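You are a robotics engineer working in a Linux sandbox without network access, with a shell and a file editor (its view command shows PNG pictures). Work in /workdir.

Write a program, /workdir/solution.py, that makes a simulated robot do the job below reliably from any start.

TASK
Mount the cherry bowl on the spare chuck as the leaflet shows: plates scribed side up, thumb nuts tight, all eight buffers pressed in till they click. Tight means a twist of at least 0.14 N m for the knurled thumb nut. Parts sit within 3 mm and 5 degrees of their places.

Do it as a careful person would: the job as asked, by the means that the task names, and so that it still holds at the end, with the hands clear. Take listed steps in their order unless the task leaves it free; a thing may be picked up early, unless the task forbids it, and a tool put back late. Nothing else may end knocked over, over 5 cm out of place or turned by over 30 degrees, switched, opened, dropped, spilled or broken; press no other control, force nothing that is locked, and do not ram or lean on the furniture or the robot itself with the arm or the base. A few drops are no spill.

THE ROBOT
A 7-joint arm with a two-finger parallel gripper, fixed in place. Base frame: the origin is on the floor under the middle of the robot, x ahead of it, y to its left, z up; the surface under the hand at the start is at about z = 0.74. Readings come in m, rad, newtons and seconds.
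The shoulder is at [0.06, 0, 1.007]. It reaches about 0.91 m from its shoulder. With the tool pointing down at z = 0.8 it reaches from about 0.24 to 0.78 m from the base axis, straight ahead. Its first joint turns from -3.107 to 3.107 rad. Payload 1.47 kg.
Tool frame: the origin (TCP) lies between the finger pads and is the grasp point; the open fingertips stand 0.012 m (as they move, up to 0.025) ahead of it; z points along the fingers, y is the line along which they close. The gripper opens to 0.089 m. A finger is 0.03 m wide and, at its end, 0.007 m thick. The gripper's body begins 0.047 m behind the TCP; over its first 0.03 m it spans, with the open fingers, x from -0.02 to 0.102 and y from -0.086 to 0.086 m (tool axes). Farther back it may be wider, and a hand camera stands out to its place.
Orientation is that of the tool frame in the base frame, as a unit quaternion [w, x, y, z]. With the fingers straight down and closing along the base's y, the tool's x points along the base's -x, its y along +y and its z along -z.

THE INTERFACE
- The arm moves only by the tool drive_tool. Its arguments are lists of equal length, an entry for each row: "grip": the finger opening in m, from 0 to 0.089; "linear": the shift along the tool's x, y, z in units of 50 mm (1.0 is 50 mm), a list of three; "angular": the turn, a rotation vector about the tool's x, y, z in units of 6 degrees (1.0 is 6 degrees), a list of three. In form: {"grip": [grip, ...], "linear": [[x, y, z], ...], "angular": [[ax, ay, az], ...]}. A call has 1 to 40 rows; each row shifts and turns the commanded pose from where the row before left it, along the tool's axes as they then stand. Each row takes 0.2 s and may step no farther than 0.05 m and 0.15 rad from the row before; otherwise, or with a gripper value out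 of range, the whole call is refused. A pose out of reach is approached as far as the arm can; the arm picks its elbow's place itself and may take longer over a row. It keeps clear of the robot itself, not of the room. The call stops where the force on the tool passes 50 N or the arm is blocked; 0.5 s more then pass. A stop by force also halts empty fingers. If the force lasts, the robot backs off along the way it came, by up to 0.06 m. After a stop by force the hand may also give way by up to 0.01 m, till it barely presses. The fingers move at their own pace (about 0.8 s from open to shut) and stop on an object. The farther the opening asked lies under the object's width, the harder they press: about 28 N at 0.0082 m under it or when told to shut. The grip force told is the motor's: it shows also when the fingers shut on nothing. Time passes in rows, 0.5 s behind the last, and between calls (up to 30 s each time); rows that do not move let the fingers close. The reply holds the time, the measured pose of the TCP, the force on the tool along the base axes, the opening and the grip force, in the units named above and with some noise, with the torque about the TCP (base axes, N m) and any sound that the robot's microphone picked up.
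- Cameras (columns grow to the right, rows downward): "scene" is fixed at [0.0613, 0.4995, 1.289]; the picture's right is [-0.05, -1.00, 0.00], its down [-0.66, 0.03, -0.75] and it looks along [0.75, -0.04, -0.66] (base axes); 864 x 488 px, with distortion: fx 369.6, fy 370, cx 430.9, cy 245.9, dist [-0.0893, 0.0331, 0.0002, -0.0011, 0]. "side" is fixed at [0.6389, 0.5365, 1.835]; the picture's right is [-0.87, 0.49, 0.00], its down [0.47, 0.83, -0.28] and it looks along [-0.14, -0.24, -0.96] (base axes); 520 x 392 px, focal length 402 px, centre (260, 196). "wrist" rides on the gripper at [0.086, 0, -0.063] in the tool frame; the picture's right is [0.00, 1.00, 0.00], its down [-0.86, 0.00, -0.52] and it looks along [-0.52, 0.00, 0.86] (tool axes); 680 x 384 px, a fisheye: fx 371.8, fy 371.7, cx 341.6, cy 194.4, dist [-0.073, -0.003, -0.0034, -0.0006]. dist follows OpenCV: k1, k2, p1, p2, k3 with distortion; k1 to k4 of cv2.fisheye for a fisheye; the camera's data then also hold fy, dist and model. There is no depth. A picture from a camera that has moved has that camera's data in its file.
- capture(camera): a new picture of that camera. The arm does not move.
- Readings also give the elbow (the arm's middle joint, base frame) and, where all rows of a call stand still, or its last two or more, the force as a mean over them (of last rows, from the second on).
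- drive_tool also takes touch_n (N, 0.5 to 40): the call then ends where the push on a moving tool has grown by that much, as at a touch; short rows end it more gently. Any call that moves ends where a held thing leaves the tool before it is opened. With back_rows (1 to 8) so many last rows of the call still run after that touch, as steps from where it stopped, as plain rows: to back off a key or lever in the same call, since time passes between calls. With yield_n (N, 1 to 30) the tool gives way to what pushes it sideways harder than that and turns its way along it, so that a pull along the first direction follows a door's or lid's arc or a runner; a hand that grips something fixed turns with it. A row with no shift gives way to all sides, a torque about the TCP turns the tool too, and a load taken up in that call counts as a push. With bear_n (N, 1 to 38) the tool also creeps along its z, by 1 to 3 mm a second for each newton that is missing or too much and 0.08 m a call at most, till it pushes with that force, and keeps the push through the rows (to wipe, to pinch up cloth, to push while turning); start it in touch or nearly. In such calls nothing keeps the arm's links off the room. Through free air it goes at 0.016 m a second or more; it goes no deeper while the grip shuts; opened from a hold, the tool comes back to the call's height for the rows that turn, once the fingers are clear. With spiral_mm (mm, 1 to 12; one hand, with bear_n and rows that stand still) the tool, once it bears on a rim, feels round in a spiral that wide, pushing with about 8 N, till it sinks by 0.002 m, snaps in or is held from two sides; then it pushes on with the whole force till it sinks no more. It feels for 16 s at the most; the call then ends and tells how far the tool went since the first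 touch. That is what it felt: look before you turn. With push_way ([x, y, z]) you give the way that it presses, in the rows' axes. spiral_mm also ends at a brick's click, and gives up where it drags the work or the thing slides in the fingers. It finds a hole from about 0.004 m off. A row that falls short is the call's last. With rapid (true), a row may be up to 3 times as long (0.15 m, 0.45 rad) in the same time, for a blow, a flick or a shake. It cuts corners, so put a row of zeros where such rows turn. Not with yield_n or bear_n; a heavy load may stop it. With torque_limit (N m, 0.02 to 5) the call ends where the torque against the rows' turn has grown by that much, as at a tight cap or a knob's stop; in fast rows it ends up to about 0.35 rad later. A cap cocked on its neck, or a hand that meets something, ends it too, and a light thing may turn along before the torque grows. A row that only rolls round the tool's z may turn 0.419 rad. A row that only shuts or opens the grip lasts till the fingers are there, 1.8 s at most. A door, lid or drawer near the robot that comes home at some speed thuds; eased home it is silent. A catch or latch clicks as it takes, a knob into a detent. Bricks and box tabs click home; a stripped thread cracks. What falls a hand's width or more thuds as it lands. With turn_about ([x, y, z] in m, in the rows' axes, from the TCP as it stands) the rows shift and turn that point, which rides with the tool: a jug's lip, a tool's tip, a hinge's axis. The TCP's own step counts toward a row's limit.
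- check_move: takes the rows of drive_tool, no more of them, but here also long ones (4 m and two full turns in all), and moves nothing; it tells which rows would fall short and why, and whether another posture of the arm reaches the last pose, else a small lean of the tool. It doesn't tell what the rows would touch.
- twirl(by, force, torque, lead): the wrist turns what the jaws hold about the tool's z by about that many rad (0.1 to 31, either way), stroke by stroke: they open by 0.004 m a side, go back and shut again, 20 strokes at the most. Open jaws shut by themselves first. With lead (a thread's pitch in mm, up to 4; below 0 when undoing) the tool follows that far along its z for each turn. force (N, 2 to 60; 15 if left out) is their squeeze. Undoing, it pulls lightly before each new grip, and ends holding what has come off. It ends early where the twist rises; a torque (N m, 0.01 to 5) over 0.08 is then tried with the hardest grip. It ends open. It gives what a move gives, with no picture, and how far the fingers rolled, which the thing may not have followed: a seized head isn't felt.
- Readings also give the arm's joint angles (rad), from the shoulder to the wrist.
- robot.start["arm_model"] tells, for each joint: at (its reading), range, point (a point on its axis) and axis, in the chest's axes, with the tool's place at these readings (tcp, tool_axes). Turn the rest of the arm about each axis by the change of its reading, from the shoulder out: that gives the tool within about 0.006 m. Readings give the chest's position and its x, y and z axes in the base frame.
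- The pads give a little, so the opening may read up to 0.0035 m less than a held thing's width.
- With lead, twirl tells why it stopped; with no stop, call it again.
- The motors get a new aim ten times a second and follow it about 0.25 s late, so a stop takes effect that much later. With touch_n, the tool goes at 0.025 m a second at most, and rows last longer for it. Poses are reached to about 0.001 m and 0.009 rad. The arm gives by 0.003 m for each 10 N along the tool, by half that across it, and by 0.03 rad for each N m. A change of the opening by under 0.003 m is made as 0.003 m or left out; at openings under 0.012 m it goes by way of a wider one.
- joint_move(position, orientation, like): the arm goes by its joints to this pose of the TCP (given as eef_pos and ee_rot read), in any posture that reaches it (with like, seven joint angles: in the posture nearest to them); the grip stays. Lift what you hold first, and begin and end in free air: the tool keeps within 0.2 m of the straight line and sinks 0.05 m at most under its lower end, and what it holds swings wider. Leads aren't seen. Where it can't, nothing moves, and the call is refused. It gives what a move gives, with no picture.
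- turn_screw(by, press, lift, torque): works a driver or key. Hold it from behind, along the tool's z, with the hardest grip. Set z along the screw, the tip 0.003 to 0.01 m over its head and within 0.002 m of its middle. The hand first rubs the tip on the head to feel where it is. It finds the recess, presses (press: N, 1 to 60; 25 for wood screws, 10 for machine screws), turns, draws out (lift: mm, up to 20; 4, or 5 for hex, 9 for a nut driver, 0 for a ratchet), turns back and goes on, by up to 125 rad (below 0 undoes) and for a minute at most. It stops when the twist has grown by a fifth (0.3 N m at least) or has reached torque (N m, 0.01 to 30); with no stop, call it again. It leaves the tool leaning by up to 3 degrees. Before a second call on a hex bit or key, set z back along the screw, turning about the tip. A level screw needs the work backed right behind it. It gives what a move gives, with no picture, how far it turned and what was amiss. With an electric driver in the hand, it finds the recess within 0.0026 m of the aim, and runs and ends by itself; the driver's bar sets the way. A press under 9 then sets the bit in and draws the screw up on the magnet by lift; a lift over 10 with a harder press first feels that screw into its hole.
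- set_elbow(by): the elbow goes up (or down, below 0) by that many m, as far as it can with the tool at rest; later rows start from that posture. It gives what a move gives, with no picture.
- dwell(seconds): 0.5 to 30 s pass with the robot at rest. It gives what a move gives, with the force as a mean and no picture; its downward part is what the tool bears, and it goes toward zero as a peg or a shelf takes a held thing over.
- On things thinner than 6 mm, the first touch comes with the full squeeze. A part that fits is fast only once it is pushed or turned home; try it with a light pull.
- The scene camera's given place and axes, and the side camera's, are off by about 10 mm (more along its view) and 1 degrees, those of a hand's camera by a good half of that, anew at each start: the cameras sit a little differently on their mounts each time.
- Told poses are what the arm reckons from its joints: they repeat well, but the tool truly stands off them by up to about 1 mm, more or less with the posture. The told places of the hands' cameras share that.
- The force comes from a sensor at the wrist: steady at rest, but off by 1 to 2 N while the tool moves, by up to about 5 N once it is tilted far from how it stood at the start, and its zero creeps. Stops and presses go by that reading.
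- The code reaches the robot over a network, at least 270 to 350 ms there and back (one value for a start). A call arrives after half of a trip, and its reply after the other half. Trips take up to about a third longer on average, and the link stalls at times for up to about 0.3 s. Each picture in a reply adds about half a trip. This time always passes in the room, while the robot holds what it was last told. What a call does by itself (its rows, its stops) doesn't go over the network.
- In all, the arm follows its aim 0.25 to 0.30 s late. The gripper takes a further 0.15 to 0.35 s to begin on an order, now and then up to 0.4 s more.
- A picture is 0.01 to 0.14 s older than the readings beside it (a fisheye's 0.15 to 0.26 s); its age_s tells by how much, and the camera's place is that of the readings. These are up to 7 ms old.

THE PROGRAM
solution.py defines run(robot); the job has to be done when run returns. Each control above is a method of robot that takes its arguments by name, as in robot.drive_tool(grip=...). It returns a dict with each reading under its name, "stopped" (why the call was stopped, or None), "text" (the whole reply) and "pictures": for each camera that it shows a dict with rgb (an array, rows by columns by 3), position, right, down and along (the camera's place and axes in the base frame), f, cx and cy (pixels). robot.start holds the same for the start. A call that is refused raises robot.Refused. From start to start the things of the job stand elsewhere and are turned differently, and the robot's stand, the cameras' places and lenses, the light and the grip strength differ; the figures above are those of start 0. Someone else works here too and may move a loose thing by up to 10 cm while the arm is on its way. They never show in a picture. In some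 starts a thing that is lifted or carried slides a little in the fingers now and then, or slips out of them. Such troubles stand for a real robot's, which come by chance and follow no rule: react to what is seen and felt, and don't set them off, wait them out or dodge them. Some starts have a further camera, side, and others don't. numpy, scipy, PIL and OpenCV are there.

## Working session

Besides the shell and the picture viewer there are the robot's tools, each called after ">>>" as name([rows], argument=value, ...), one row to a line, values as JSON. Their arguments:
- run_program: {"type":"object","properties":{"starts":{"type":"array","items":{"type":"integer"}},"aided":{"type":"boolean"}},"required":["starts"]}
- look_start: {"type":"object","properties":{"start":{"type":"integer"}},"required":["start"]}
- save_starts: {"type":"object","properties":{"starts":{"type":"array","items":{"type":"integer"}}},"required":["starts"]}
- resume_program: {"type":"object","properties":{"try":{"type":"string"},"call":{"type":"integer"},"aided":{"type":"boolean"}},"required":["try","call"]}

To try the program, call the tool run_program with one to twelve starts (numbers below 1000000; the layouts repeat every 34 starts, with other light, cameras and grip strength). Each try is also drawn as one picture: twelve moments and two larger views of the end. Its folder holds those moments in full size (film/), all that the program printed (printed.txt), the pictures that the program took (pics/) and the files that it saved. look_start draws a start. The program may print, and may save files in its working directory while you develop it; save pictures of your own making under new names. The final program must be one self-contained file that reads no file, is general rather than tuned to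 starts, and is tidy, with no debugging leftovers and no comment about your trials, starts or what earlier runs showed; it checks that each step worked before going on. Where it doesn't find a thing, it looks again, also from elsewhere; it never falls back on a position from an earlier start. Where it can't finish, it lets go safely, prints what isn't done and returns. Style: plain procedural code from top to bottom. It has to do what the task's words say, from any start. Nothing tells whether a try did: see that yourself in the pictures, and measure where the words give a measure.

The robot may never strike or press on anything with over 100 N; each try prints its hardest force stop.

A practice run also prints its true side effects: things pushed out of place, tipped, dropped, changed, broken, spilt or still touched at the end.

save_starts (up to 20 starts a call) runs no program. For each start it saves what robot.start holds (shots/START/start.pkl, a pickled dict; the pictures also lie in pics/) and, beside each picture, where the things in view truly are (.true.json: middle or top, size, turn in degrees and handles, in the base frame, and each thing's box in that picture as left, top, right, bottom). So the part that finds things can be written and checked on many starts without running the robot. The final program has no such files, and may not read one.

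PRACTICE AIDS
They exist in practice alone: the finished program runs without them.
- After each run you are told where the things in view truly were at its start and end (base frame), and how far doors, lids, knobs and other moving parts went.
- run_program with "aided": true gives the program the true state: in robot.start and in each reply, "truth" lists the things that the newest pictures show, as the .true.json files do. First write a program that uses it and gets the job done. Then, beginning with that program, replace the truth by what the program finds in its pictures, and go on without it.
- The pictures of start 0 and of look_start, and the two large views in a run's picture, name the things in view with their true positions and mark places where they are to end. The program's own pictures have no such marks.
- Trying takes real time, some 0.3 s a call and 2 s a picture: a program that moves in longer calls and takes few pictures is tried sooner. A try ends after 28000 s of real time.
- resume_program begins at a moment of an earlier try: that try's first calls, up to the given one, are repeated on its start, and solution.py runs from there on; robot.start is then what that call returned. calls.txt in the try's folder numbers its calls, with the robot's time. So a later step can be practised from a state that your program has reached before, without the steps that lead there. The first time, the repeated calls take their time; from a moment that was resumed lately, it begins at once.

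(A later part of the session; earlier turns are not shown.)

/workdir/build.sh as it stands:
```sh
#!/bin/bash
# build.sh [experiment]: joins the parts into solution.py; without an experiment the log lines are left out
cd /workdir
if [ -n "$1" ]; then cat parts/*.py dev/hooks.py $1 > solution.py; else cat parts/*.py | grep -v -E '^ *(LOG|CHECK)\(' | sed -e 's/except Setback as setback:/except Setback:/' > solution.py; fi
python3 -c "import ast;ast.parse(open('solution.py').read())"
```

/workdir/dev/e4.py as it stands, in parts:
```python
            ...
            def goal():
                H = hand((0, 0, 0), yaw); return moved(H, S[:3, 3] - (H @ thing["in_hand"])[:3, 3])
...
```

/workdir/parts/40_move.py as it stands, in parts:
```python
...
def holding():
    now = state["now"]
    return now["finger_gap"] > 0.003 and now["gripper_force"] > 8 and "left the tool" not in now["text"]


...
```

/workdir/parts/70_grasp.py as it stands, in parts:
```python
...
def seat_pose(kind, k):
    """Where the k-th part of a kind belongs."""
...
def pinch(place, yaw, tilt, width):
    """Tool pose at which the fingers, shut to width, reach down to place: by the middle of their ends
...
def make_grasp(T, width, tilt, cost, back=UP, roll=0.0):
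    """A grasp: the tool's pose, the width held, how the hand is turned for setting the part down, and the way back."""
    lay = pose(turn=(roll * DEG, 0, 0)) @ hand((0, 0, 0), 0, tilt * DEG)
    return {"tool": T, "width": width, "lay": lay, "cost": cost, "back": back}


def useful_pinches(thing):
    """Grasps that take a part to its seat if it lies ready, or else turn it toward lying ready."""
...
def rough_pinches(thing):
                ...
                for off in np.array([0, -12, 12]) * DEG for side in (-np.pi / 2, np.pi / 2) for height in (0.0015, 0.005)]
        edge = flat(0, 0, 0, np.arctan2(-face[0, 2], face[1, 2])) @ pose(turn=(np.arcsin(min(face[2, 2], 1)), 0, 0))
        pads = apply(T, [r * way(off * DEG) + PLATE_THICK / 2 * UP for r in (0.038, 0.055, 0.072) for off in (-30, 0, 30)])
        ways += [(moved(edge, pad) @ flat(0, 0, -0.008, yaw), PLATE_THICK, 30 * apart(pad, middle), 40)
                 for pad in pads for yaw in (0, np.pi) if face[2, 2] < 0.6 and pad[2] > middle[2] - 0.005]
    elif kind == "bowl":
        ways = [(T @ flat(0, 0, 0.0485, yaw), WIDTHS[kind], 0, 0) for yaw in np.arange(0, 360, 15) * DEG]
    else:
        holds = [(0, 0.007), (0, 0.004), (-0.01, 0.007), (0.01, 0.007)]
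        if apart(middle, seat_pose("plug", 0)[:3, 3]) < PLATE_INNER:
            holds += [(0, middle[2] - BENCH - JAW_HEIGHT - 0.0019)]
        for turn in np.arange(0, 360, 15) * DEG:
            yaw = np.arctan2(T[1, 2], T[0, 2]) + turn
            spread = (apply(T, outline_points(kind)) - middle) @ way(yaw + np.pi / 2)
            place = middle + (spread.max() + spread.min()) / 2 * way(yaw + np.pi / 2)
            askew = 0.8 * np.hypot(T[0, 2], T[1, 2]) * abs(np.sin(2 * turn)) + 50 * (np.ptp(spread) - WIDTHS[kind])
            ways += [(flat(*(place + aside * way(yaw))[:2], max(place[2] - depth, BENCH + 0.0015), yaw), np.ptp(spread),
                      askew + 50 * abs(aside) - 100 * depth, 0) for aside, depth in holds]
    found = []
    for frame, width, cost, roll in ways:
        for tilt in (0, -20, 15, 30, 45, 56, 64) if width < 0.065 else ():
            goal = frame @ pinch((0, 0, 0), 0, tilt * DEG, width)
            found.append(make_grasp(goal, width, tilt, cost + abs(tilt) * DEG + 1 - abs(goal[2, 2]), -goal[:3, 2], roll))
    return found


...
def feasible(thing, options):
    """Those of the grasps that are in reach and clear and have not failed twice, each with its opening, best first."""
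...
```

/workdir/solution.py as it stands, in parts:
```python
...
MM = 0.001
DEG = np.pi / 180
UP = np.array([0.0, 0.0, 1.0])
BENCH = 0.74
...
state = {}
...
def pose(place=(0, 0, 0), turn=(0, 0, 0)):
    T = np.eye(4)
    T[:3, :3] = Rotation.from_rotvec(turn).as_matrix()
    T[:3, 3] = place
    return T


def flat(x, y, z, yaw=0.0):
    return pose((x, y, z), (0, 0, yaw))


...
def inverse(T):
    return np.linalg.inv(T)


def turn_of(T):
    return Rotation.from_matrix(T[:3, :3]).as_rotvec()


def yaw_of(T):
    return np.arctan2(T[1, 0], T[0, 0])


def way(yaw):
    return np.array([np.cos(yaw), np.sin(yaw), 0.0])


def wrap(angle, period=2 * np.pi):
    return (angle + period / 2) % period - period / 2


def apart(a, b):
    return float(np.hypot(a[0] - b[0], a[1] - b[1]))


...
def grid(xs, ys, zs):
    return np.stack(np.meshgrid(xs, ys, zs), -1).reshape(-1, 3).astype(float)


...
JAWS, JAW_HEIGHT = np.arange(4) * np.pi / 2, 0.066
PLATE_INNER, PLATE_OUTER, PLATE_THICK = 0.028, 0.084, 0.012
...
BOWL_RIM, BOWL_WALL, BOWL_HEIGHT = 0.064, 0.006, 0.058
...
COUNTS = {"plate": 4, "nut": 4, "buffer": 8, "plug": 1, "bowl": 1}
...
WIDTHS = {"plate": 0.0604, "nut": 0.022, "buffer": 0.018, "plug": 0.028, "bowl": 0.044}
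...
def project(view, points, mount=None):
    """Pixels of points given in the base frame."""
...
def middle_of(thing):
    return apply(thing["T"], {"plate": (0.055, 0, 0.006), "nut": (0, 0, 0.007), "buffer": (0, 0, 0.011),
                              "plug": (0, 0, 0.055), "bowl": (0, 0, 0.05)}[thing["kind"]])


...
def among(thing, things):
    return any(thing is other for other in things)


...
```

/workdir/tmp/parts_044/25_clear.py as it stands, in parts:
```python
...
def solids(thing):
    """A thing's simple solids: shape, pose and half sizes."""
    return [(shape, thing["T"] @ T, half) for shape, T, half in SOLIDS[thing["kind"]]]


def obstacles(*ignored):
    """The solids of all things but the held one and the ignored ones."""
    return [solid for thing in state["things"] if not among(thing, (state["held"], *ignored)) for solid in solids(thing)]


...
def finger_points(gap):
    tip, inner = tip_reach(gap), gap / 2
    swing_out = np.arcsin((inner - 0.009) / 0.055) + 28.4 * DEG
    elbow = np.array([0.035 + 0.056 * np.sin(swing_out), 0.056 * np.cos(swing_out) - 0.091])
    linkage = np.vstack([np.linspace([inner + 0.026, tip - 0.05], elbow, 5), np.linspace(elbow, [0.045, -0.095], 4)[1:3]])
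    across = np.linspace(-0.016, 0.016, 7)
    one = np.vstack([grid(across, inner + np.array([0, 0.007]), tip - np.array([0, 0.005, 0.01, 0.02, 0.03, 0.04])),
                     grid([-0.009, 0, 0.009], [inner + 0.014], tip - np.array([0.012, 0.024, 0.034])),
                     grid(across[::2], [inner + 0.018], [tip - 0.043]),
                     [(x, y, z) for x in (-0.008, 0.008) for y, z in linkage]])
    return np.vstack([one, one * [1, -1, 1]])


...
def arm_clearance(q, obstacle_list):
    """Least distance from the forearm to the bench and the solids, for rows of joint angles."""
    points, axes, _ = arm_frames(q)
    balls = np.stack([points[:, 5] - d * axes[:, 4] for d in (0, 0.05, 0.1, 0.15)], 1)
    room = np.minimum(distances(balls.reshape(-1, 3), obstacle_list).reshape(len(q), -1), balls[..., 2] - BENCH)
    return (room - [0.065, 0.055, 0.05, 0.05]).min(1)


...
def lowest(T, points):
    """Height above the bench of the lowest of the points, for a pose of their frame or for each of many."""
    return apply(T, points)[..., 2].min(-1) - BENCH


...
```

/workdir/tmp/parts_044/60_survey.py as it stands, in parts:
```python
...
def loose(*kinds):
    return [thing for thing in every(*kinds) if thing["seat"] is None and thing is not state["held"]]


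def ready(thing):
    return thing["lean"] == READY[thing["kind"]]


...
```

>>> resume_program(try="044_start162", call=366)

```text
start 162: the program ran to its end; ended at 2915 s after 376 calls; force stops 0; side effects: none; picture: runs/045_start162/film.png
truly, at the start (base frame, m): quarter plate middle [0.335, 0.247, 0.746], turned 163.0 degrees; quarter plate middle [0.434, 0.114, 0.746], turned -167.0 degrees; quarter plate middle [0.081, 0.609, 0.746], turned -82.0 degrees; quarter plate middle [0.358, 0.532, 0.746], turned -62.0 degrees; padded support plug middle [0.586, 0.092, 0.775], turned 78.0 degrees; upturned cherry bowl middle [0.571, -0.077, 0.769], turned 152.0 degrees; knurled thumb nut middle [0.22, 0.439, 0.747], turned 131.0 degrees; knurled thumb nut middle [0.253, 0.373, 0.747], turned 126.0 degrees; knurled thumb nut middle [0.319, 0.423, 0.747], turned 162.0 degrees; knurled thumb nut middle [0.398, 0.345, 0.747], turned 62.0 degrees; rubber buffer middle [0.525, 0.417, 0.749], turned -108.0 degrees; rubber buffer middle [0.588, 0.178, 0.749], turned 120.0 degrees; rubber buffer middle [0.755, 0.22, 0.749], turned -70.0 degrees; rubber buffer middle [0.841, 0.27, 0.749], turned 95.0 degrees; rubber buffer middle [0.811, 0.228, 0.749], turned 157.0 degrees; rubber buffer middle [0.662, 0.054, 0.749], turned 59.0 degrees
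truly, at the end (base frame, m): quarter plate middle [0.453, 0.258, 0.812], turned -135.0 degrees; quarter plate middle [0.527, 0.258, 0.812], turned -44.0 degrees; quarter plate middle [0.453, 0.332, 0.812], turned 135.0 degrees; quarter plate middle [0.526, 0.332, 0.812], turned 43.0 degrees; padded support plug middle [0.586, 0.092, 0.775], turned 78.0 degrees; upturned cherry bowl middle [0.571, -0.077, 0.769], turned 152.0 degrees; knurled thumb nut middle [0.491, 0.296, 0.802], turned 42.0 degrees; knurled thumb nut middle [0.518, 0.324, 0.825], turned 89.0 degrees; knurled thumb nut middle [0.461, 0.267, 0.825], turned 129.0 degrees; knurled thumb nut middle [0.461, 0.324, 0.825], turned 54.0 degrees; rubber buffer middle [0.34, 0.357, 0.749], turned 10.0 degrees; rubber buffer middle [0.588, 0.178, 0.749], turned 120.0 degrees; rubber buffer middle [0.755, 0.22, 0.749], turned -70.0 degrees; rubber buffer middle [0.841, 0.27, 0.749], turned 95.0 degrees; rubber buffer middle [0.811, 0.228, 0.749], turned 157.0 degrees; rubber buffer middle [0.662, 0.054, 0.749], turned 59.0 degrees
Stopped: not all nuts could be seated.
Not done: nut, 1 of 4.
Not done: buffer, 8 of 8.
Not done: plug, 1 of 1.
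Not done: bowl, 1 of 1.
```

```bash
cd /workdir && N=30 ./S 045 | cut -c1-150; grep -n "PART" runs/045_start162/log.txt | head -3; W=170 ./LL 045 386 420 | grep -E "drive|PART|SETB|LOCATE" | head -40
```

```text
045_start162 2902 #742 {'direct': 0, 'aside': 34, 'spiral': 0} Not done: bowl, 1 of 1.
      #392 v98 the fingers did not shut on the nut
      #407 v102 the fingers did not shut on the nut
      #422 v106 the fingers did not shut on the nut
      #436 v110 the fingers did not shut on the nut
      #446 v114 NO WAY None
      #460 v118 the fingers did not shut on the nut
      #471 v122 NO WAY None
      #480 v126 NO WAY None
      #494 v130 the fingers did not shut on the nut
      #505 v134 NO WAY None
      #514 v138 NO WAY None
      #526 v142 the fingers met something on their way to the nut
      #536 v146 NO WAY None
      #545 v150 NO WAY None
      #554 v154 NO WAY None
      #564 v158 NO WAY None
      #573 v162 NO WAY None
      #582 v166 NO WAY None
      #592 v170 NO WAY None
      #601 v174 NO WAY None
      #610 v178 NO WAY None
      #620 v182 NO WAY None
      #629 v186 NO WAY None
      #638 v190 NO WAY None
      #653 v194 the fingers did not shut on the nut
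      #663 v198 NO WAY None
      #673 v202 NO WAY None
      #682 v206 NO WAY None
      #691 v210 NO WAY None
      #704 v214 the fingers met something on their way to the nut
      ... 5 more
38:1504 #387 PART nut [0.4901, 0.2953, 0.8002] None aside
63:1558 #402 PART nut [0.4906, 0.2949, 0.8021] None aside
88:1614 #417 PART nut [0.4896, 0.2955, 0.7997] None aside
1497 #386 drive 25 [0.4906, 0.2921, 0.9064] F [0.8, -0.8, 0.1] gap 0.0888 0.0 
1504 #387 LOCATE nut 0.303 None [0.4901, 0.2953, 0.8002] 23.0289
1504 #387 PART nut [0.4901, 0.2953, 0.8002] None aside
1504 #388 drive 27 [0.4766, 0.2621, 0.8649] F [0.6, -0.7, 0.6] gap 0.0308 0.0 
1522 #389 drive 4 {'touch_n': 4} [0.4869, 0.2885, 0.8356] F [0.2, -3.0, 0.5] gap 0.0308 0.0 
1525 #390 drive 1 [0.4868, 0.2914, 0.84] F [-0.1, -0.5, 6.6] gap 0.0 22.0 
1527 #391 drive 2 [0.4868, 0.2914, 0.84] F [-0.1, -0.4, 6.7] gap 0.0 22.1 
1528 #392 drive 1 [0.4874, 0.2899, 0.8402] F [2.4, -2.4, 0.7] gap 0.0308 0.1 
1530 #392 SETBACK the fingers did not shut on the nut
1530 #393 drive 4 [0.4788, 0.2699, 0.8671] F [0.9, -0.6, 0.2] gap 0.0308 0.1 
1532 #394 drive 21 [0.4667, 0.3236, 0.8939] F [0.6, -0.6, 0.2] gap 0.0885 0.0 
1537 #395 drive 20 [0.4952, 0.2814, 0.9043] F [0.5, -0.8, -0.1] gap 0.0885 0.1 
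1542 #397 drive 23 [0.485, 0.2947, 0.9059] F [0.8, -0.9, 0.2] gap 0.0885 0.0 
1548 #399 drive 11 [0.4712, 0.2844, 0.9033] F [0.9, -0.5, 0.2] gap 0.0885 0.1 
1552 #401 drive 25 [0.4925, 0.2917, 0.9051] F [0.6, -0.8, 0.0] gap 0.0885 0.1 
1558 #402 LOCATE nut 0.296 None [0.4906, 0.2949, 0.8021] 123.7263
1558 #402 PART nut [0.4906, 0.2949, 0.8021] None aside
1558 #403 drive 29 [0.4713, 0.2645, 0.8646] F [0.9, -0.4, 0.5] gap 0.0288 0.0 
1578 #404 drive 4 {'touch_n': 4} [0.4858, 0.2892, 0.8365] F [2.1, -2.3, 0.5] gap 0.0283 0.2 
1580 #405 drive 1 [0.4873, 0.2918, 0.8396] F [1.2, 0.2, 5.6] gap 0.0 21.8 
1582 #406 drive 2 [0.4873, 0.2918, 0.8396] F [1.1, 0.2, 5.8] gap 0.0 22.0 
1583 #407 drive 1 [0.4875, 0.2915, 0.8398] F [2.4, -2.0, 0.5] gap 0.0283 0.2 
1586 #407 SETBACK the fingers did not shut on the nut
1586 #408 drive 4 [0.4753, 0.2716, 0.8667] F [0.8, -0.7, 0.3] gap 0.0288 0.1 
1587 #409 drive 21 [0.4691, 0.3425, 0.9032] F [0.6, -0.7, 0.0] gap 0.0885 0.2 
1592 #410 drive 20 [0.4949, 0.2806, 0.9078] F [0.8, -0.7, 0.0] gap 0.0885 0.1 
1597 #412 drive 23 [0.4871, 0.2945, 0.9066] F [0.7, -0.6, 0.1] gap 0.0885 0.1 
1604 #414 drive 11 [0.4708, 0.2835, 0.9049] F [0.9, -0.6, 0.2] gap 0.0885 0.2 
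1608 #416 drive 25 [0.4926, 0.2918, 0.9072] F [0.8, -0.7, 0.0] gap 0.0885 0.0 
1614 #417 LOCATE nut 0.2995 None [0.4896, 0.2955, 0.7997] 14.9428
1614 #417 PART nut [0.4896, 0.2955, 0.7997] None aside
1614 #418 drive 29 [0.4899, 0.2952, 0.8728] F [0.7, -0.7, 0.0] gap 0.0283 0.0 
1633 #419 drive 3 {'touch_n': 4} [0.4895, 0.2955, 0.8352] F [0.6, -0.6, 0.6] gap 0.0283 0.1 ["stopped in row 3 TOUCH]
1636 #420 drive 1 [0.49, 0.2961, 0.8367] F [0.8, -0.5, 2.6] gap 0.0 22.2 
```

```bash
cd /workdir && python3 - <<'E'
p='parts/70_grasp.py'; s=open(p).read()
s=s.replace("""        holds = [(0, 0.007), (0, 0.004), (-0.01, 0.007), (0.01, 0.007)]
        if apart(middle, seat_pose("plug", 0)[:3, 3]) < PLATE_INNER:
            holds += [(0, middle[2] - BENCH - JAW_HEIGHT - 0.0019)]
""","")
s=s.replace("""                      askew + 50 * abs(aside) - 100 * depth, 0) for aside, depth in holds]""","""                      askew + 50 * abs(aside) - 100 * depth, 0)
                     for aside, depth in ((0, 0.007), (0, 0.004), (-0.01, 0.007), (0.01, 0.007))]""")
open(p,'w').write(s)
E
diff -r parts tmp/parts_044; ./build.sh; wc solution.py; python3 -m pyflakes solution.py 2>&1 | head; awk 'length>120 {print FILENAME":"FNR": "length}' parts/*.py; python3 - <<'E'
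import ast,re,collections
src=open('/workdir/solution.py').read(); t=ast.parse(src)
names=collections.Counter(n.id for n in ast.walk(t) if isinstance(n,ast.Name) and isinstance(n.ctx,ast.Load))
for n in t.body:
    if isinstance(n,(ast.FunctionDef,ast.ClassDef)) and not names[n.name]: print('unused def',n.name)
    if isinstance(n,ast.Assign):
        for x in ast.walk(n.targets[0]):
            if isinstance(x,ast.Name) and not names[x.id]: print('unused const',x.id)
    if isinstance(n,ast.FunctionDef):
        st={x.id for x in ast.walk(n) if isinstance(x,ast.Name) and isinstance(x.ctx,ast.Store)}|{a.arg for f in ast.walk(n) if isinstance(f,(ast.FunctionDef,ast.Lambda)) for a in f.args.args}
        ld={x.id for x in ast.walk(n) if isinstance(x,ast.Name) and isinstance(x.ctx,ast.Load)}
        if st-ld-{'_'}: print(n.name,'unused',st-ld-{'_'})
import builtins
defined={n.name for n in t.body if isinstance(n,(ast.FunctionDef,ast.ClassDef))}|{x.id for n in t.body if isinstance(n,ast.Assign) for x in ast.walk(n.targets[0]) if isinstance(x,ast.Name)}|{'np','cv2','suppress','least_squares','Rotation'}|set(dir(builtins))
for n in t.body:
    if isinstance(n,ast.FunctionDef):
        st={x.id for x in ast.walk(n) if isinstance(x,ast.Name) and isinstance(x.ctx,ast.Store)}|{a.arg for f in ast.walk(n) if isinstance(f,(ast.FunctionDef,ast.Lambda)) for a in f.args.args+[b for b in (f.args.vararg,f.args.kwarg) if b]}|{f.name for f in ast.walk(n) if isinstance(f,(ast.FunctionDef,ast.ExceptHandler))}
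        ld={x.id for x in ast.walk(n) if isinstance(x,ast.Name) and isinstance(x.ctx,ast.Load)}
        if ld-st-defined: print(n.name,'UNDEFINED',ld-st-defined)
print([k for k in re.findall(r'"(\w+)":',src) if src.count('"%s"'%k)==1])
E
```

```text
diff -r parts/30_cam.py tmp/parts_044/30_cam.py
74a75,81
> 
> 
> def plan_view(view, T, half, step):
>     """Pixels of a square patch in the plane of T; rows run along its y, columns along its x."""
>     line = np.arange(-half, half + step / 2, step)
>     x, y = np.meshgrid(line, line)
>     return project(view, apply(T, np.stack([x, y, 0 * x], -1)))
diff -r parts/40_move.py tmp/parts_044/40_move.py
85,86c85
<         over_chuck = np.maximum(1 - np.linalg.norm(under - state["bench"][:3, 3], axis=1) / PLATE_OUTER, 0)
<         costs += lowest(load, outline) + 0.05 * crowded + over_chuck + 3 * ~on_bench(under)
---
>         costs += lowest(load, outline) + 0.05 * crowded + 3 * ~on_bench(under)
diff -r parts/70_grasp.py tmp/parts_044/70_grasp.py
127,128c127
<     """The best free seat for a part held like this: its number and the part's pose there; None if there is none.
<     Plates go to the far seats first, so that they need not be carried over each other."""
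---
>     """The best free seat for a part held like this: its number and the part's pose there; None if there is none."""
135c134
<     costs += [(-4 if kind == "plate" else 2) * apart(middle_of({**thing, "T": T}), middle_of(thing)) for _, T in options]
---
>     costs += [2 * apart(middle_of({**thing, "T": T}), middle_of(thing)) for _, T in options]
 1856 11901 90295 solution.py
python3.13: No module named pyflakes
parts/25_clear.py:12: 121
parts/25_clear.py:41: 122
parts/35_fit.py:74: 125
parts/40_move.py:154: 130
parts/55_locate.py:11: 123
parts/55_locate.py:86: 125
parts/55_locate.py:99: 131
parts/55_locate.py:155: 122
parts/60_survey.py:114: 121
parts/60_survey.py:198: 121
parts/60_survey.py:226: 144
parts/70_grasp.py:52: 129
parts/70_grasp.py:54: 122
parts/70_grasp.py:72: 123
parts/70_grasp.py:73: 122
parts/70_grasp.py:75: 123
parts/70_grasp.py:93: 121
parts/70_grasp.py:121: 121
parts/70_grasp.py:135: 121
parts/70_grasp.py:161: 124
parts/80_handle.py:31: 124
parts/80_handle.py:78: 129
parts/80_handle.py:116: 123
parts/80_handle.py:145: 122
parts/80_handle.py:149: 122
parts/80_handle.py:176: 122
parts/90_job.py:32: 122
parts/90_job.py:37: 122
parts/90_job.py:39: 123
unused def run
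[]
```

```bash
cd /workdir && ./build.sh && cp solution.py tmp/before_wrap.py && python3 - <<'E'
def rep(p,*pairs):
    s=open('parts/'+p).read()
    for a,b in pairs:
        assert s.count(a)==1,(p,a)
        s=s.replace(a,b)
    open('parts/'+p,'w').write(s)
rep('25_clear.py',
("""    return [solid for thing in state["things"] if not among(thing, (state["held"], *ignored)) for solid in solids(thing)]""",
"""    return [solid for thing in state["things"] if not among(thing, (state["held"], *ignored))
            for solid in solids(thing)]"""),
("""    one = np.vstack([grid(across, inner + np.array([0, 0.007]), tip - np.array([0, 0.005, 0.01, 0.02, 0.03, 0.04])),
""","""    one = np.vstack([grid(across, inner + np.array([0, 0.007]), tip - np.array([0, 0.005, 0.01, 0.02, 0.03, 0.04])),
"""))
E
for f in parts/*.py; do awk -v f=$f 'length>120 && !/^ *LOG/ {print f":"FNR":"$0}' $f; done
```

```text
parts/25_clear.py:42:    linkage = np.vstack([np.linspace([inner + 0.026, tip - 0.05], elbow, 5), np.linspace(elbow, [0.045, -0.095], 4)[1:3]])
parts/35_fit.py:74:    return np.concatenate([[points - down * PLATE_THICK * UP, along, 0 * along + (2 * down - 1) * UP] for down in (0, 1)], 1)
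parts/40_move.py:154:            clear = np.minimum(clearance(poses, points, solid_list, k == paths.shape[1] - 1), arm_clearance(q, solid_list) - 0.01)
parts/55_locate.py:11:        steps = np.minimum(distances(points[going], solid_list, False) - 0.002, (BENCH - points[going, 2]) / ray[going, 2])
parts/55_locate.py:86:        gap = np.minimum(clearance(poses, np.vstack([shell, (shell + middle) / 2]), solid_list, False), lowest(poses, shell))
parts/55_locate.py:99:            new_turns, new_places = Rotation.from_rotvec(0.7 * steps[0] * free).as_matrix() @ turns, places + 0.4 * size * steps[1]
parts/60_survey.py:114:        return np.concatenate([(project(view, T[:3, 3], mount) - project(view, spot[:3, 3])) / 3 for view, spot in spots]
parts/60_survey.py:198:    spots = apply(state["bench"], [(0.13, -0.3, 0), (-0.11, -0.33, 0), (-0.11, -0.08, 0), (0.13, 0, 0), (-0.11, 0.17, 0),
parts/70_grasp.py:52:        return [make_grasp(T @ pose(turn=(np.pi, 0, 0)) @ pinch(0.06 * way(yaw) - 0.013 * UP, yaw + side, tilt * DEG, BOWL_WALL),
parts/70_grasp.py:54:                for yaw in yaws for side in (-np.pi / 2, np.pi / 2) for tilt, lay, cost in ((-57, 76, 0), (-47, 80, 0.3))]
parts/70_grasp.py:72:        ways = [(face @ flat(*(0.0538 * way(off) + height * UP), off + side), WIDTHS[kind], 3 * abs(off) + 100 * height, 0)
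parts/70_grasp.py:73:                for off in np.array([0, -12, 12]) * DEG for side in (-np.pi / 2, np.pi / 2) for height in (0.0015, 0.005)]
parts/70_grasp.py:75:        pads = apply(T, [r * way(off * DEG) + PLATE_THICK / 2 * UP for r in (0.038, 0.055, 0.072) for off in (-30, 0, 30)])
parts/70_grasp.py:93:            found.append(make_grasp(goal, width, tilt, cost + abs(tilt) * DEG + 1 - abs(goal[2, 2]), -goal[:3, 2], roll))
parts/70_grasp.py:121:            found += [{**option, "opening": opening, "cost": option["cost"] + cost + extra + 2 * failures(thing, option)}
parts/70_grasp.py:135:    costs += [(-4 if kind == "plate" else 2) * apart(middle_of({**thing, "T": T}), middle_of(thing)) for _, T in options]
parts/70_grasp.py:161:    good = (room > 0.008) & (reach > 0.3) & (reach < 0.66) & (np.linalg.norm((spots - chuck)[:, :2], axis=1) > 0.135 + size)
parts/80_handle.py:31:    if not holding() or not min(WIDTHS[kind], grasp["width"]) - 0.009 < state["now"]["finger_gap"] < grasp["width"] + 0.004:
parts/80_handle.py:78:            options += [(cost + abs(side) / 4 + tilt + choice, pinch(top + lead * shift, bearing(middle) + side, tilt, 0), shift)
parts/80_handle.py:145:    """Looks whether a part is on its seat, and returns how far it is above it. If it is not, it counts as loose again."""
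parts/80_handle.py:149:    if score < 0.35 or apart(found[:3, 3], T[:3, 3]) > 4.5 * MM or np.linalg.norm(turn_of(inverse(T) @ found)) > 12 * DEG:
parts/80_handle.py:176:    """Turns the nut on with the hardest grip, so far that the fingers slip over its knurl. Returns the greatest twist."""
parts/90_job.py:32:               key=lambda one: (kind == "plate" and not in_the_way(one), one["troubles"] // 2, one["sure"] and ready(one),
parts/90_job.py:37:    """Lays a part on a free piece of the bench. If it cannot well be pinched, drags it or moves its nearest neighbour."""
parts/90_job.py:39:    others = [other for other in loose(*COUNTS) if other is not thing and apart(middle_of(other), middle_of(thing)) < 0.13]
```

```bash
cd /workdir && python3 - <<'E'
def rep(p,*pairs):
    s=open('parts/'+p).read()
    for a,b in pairs:
        assert s.count(a)==1,(p,a)
        s=s.replace(a,b)
    open('parts/'+p,'w').write(s)
def brk(a,b,ind):
    return (a+' '+b, a+'\n'+' '*ind+b)
rep('25_clear.py',brk("tip - 0.05], elbow, 5),","np.linspace(elbow, [0.045",25))
rep('35_fit.py',brk("(2 * down - 1) * UP]","for down in (0, 1)]",27))
rep('40_move.py',brk("k == paths.shape[1] - 1),","arm_clearance(q, solid_list) - 0.01)",31))
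rep('55_locate.py',brk("False) - 0.002,","(BENCH - points[going, 2])",27),
 brk("(shell + middle) / 2]), solid_list, False),","lowest(poses, shell))",25),
 ("""            new_turns, new_places = Rotation.from_rotvec(0.7 * steps[0] * free).as_matrix() @ turns, places + 0.4 * size * steps[1]
""","""            new_turns = Rotation.from_rotvec(0.7 * steps[0] * free).as_matrix() @ turns
            new_places = places + 0.4 * size * steps[1]
"""))
rep('60_survey.py',
("""        return np.concatenate([(project(view, T[:3, 3], mount) - project(view, spot[:3, 3])) / 3 for view, spot in spots]
                              + [[wrap(yaw_of(spot) - yaw_of(T), np.pi / 2) / 0.04 for _, spot in spots], x / spread])
""","""        shifts = [(project(view, T[:3, 3], mount) - project(view, spot[:3, 3])) / 3 for view, spot in spots]
        turns = [wrap(yaw_of(spot) - yaw_of(T), np.pi / 2) / 0.04 for _, spot in spots]
        return np.concatenate([*shifts, turns, x / spread])
"""),
("""(0.13, 0, 0), (-0.11, 0.17, 0),
                                   (-0.11, 0.42, 0)""","""(0.13, 0, 0),
                                   (-0.11, 0.17, 0), (-0.11, 0.42, 0)"""))
rep('70_grasp.py',
("""        return [make_grasp(T @ pose(turn=(np.pi, 0, 0)) @ pinch(0.06 * way(yaw) - 0.013 * UP, yaw + side, tilt * DEG, BOWL_WALL),
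                           BOWL_WALL, lay, cost)
                for yaw in yaws for side in (-np.pi / 2, np.pi / 2) for tilt, lay, cost in ((-57, 76, 0), (-47, 80, 0.3))]
""","""        rim = T @ pose(turn=(np.pi, 0, 0))
        return [make_grasp(rim @ pinch(0.06 * way(yaw) - 0.013 * UP, yaw + side, tilt * DEG, BOWL_WALL),
                           BOWL_WALL, lay, cost)
                for yaw in yaws for side in (-np.pi / 2, np.pi / 2)
                for tilt, lay, cost in ((-57, 76, 0), (-47, 80, 0.3))]
"""),
("""        ways = [(face @ flat(*(0.0538 * way(off) + height * UP), off + side), WIDTHS[kind], 3 * abs(off) + 100 * height, 0)
                for off in np.array([0, -12, 12]) * DEG for side in (-np.pi / 2, np.pi / 2) for height in (0.0015, 0.005)]
""","""        ways = [(face @ flat(*(0.0538 * way(off) + height * UP), off + side), WIDTHS[kind],
                 3 * abs(off) + 100 * height, 0)
                for off in np.array([0, -12, 12]) * DEG for side in (-np.pi / 2, np.pi / 2)
                for height in (0.0015, 0.005)]
"""),
brk("PLATE_THICK / 2 * UP","for r in (0.038, 0.055, 0.072)",25),
("""            found.append(make_grasp(goal, width, tilt, cost + abs(tilt) * DEG + 1 - abs(goal[2, 2]), -goal[:3, 2], roll))
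""","""            found.append(make_grasp(goal, width, tilt, cost + abs(tilt) * DEG + 1 - abs(goal[2, 2]),
                                    -goal[:3, 2], roll))
"""),
brk('''{**option, "opening": opening,''','''"cost": option["cost"] + cost''',23),
("""    costs += [(-4 if kind == "plate" else 2) * apart(middle_of({**thing, "T": T}), middle_of(thing)) for _, T in options]
""","""    carried = np.array([apart(middle_of({**thing, "T": T}), middle_of(thing)) for _, T in options])
    costs += (-4 if kind == "plate" else 2) * carried
"""),
("""    good = (room > 0.008) & (reach > 0.3) & (reach < 0.66) & (np.linalg.norm((spots - chuck)[:, :2], axis=1) > 0.135 + size)
""","""    off_chuck = np.linalg.norm((spots - chuck)[:, :2], axis=1)
    good = (room > 0.008) & (reach > 0.3) & (reach < 0.66) & (off_chuck > 0.135 + size)
"""))
rep('80_handle.py',
("""    if not holding() or not min(WIDTHS[kind], grasp["width"]) - 0.009 < state["now"]["finger_gap"] < grasp["width"] + 0.004:
""","""    gap = state["now"]["finger_gap"]
    if not holding() or not min(WIDTHS[kind], grasp["width"]) - 0.009 < gap < grasp["width"] + 0.004:
"""),
brk("tilt + choice,","pinch(top + lead * shift",25),
('''    """Looks whether a part is on its seat, and returns how far it is above it. If it is not, it counts as loose again."""''',
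'''    """Looks whether a part is on its seat, and returns how far above it. If it is not, it counts as loose again."""'''),
("""    if score < 0.35 or apart(found[:3, 3], T[:3, 3]) > 4.5 * MM or np.linalg.norm(turn_of(inverse(T) @ found)) > 12 * DEG:
""","""    askew = np.linalg.norm(turn_of(inverse(T) @ found))
    if score < 0.35 or apart(found[:3, 3], T[:3, 3]) > 4.5 * MM or askew > 12 * DEG:
"""),
('''    """Turns the nut on with the hardest grip, so far that the fingers slip over its knurl. Returns the greatest twist."""''',
'''    """Turns the nut on with the hardest grip till the fingers slip over its knurl. Returns the greatest twist."""'''))
rep('90_job.py',
("""one["troubles"] // 2, one["sure"] and ready(one),
                                not feasible(one, useful_pinches(one)), apart(middle_of(one), chuck)))""",
"""one["troubles"] // 2,
                                one["sure"] and ready(one), not feasible(one, useful_pinches(one)),
                                apart(middle_of(one), chuck)))"""),
('''"""Lays a part on a free piece of the bench. If it cannot well be pinched, drags it or moves its nearest neighbour."""''',
'''"""Lays a part on a free piece of the bench. If it cannot well be pinched, drags it or moves its neighbour."""'''),
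brk("[other for other in loose(*COUNTS)","if other is not thing and",14))
E
./build.sh && awk 'length>120' solution.py; python3 - <<'E'
import ast,difflib
a=ast.unparse(ast.parse(open('/workdir/tmp/before_wrap.py').read())).split('\n'); b=ast.unparse(ast.parse(open('/workdir/solution.py').read())).split('\n')
for l in difflib.unified_diff(a,b,lineterm='',n=0):
    if not l.startswith('@@'): print(l[:220])
E
```

```text
--- 
+++ 
-            new_turns, new_places = (Rotation.from_rotvec(0.7 * steps[0] * free).as_matrix() @ turns, places + 0.4 * size * steps[1])
+            new_turns = Rotation.from_rotvec(0.7 * steps[0] * free).as_matrix() @ turns
+            new_places = places + 0.4 * size * steps[1]
-        return np.concatenate([(project(view, T[:3, 3], mount) - project(view, spot[:3, 3])) / 3 for view, spot in spots] + [[wrap(yaw_of(spot) - yaw_of(T), np.pi / 2) / 0.04 for _, spot in spots], x / spread])
+        shifts = [(project(view, T[:3, 3], mount) - project(view, spot[:3, 3])) / 3 for view, spot in spots]
+        turns = [wrap(yaw_of(spot) - yaw_of(T), np.pi / 2) / 0.04 for _, spot in spots]
+        return np.concatenate([*shifts, turns, x / spread])
-        return [make_grasp(T @ pose(turn=(np.pi, 0, 0)) @ pinch(0.06 * way(yaw) - 0.013 * UP, yaw + side, tilt * DEG, BOWL_WALL), BOWL_WALL, lay, cost) for yaw in yaws for side in (-np.pi / 2, np.pi / 2) for tilt, lay, 
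+        rim = T @ pose(turn=(np.pi, 0, 0))
+        return [make_grasp(rim @ pinch(0.06 * way(yaw) - 0.013 * UP, yaw + side, tilt * DEG, BOWL_WALL), BOWL_WALL, lay, cost) for yaw in yaws for side in (-np.pi / 2, np.pi / 2) for tilt, lay, cost in ((-57, 76, 0), (-
-    costs += [(-4 if kind == 'plate' else 2) * apart(middle_of({**thing, 'T': T}), middle_of(thing)) for _, T in options]
+    carried = np.array([apart(middle_of({**thing, 'T': T}), middle_of(thing)) for _, T in options])
+    costs += (-4 if kind == 'plate' else 2) * carried
-    good = (room > 0.008) & (reach > 0.3) & (reach < 0.66) & (np.linalg.norm((spots - chuck)[:, :2], axis=1) > 0.135 + size)
+    off_chuck = np.linalg.norm((spots - chuck)[:, :2], axis=1)
+    good = (room > 0.008) & (reach > 0.3) & (reach < 0.66) & (off_chuck > 0.135 + size)
-    if not holding() or not min(WIDTHS[kind], grasp['width']) - 0.009 < state['now']['finger_gap'] < grasp['width'] + 0.004:
+    gap = state['now']['finger_gap']
+    if not holding() or not min(WIDTHS[kind], grasp['width']) - 0.009 < gap < grasp['width'] + 0.004:
-    """Looks whether a part is on its seat, and returns how far it is above it. If it is not, it counts as loose again."""
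+    """Looks whether a part is on its seat, and returns how far above it. If it is not, it counts as loose again."""
-    if score < 0.35 or apart(found[:3, 3], T[:3, 3]) > 4.5 * MM or np.linalg.norm(turn_of(inverse(T) @ found)) > 12 * DEG:
+    askew = np.linalg.norm(turn_of(inverse(T) @ found))
+    if score < 0.35 or apart(found[:3, 3], T[:3, 3]) > 4.5 * MM or askew > 12 * DEG:
-    """Turns the nut on with the hardest grip, so far that the fingers slip over its knurl. Returns the greatest twist."""
+    """Turns the nut on with the hardest grip till the fingers slip over its knurl. Returns the greatest twist."""
-    """Lays a part on a free piece of the bench. If it cannot well be pinched, drags it or moves its nearest neighbour."""
+    """Lays a part on a free piece of the bench. If it cannot well be pinched, drags it or moves its neighbour."""
```

```bash
cd /workdir && cp -r parts tmp/parts_046 && cp solution.py tmp/final_046.py && grep -n -E "LOG|CHECK|_tb|open\(|pickle" solution.py
```

```text
(no output)
```

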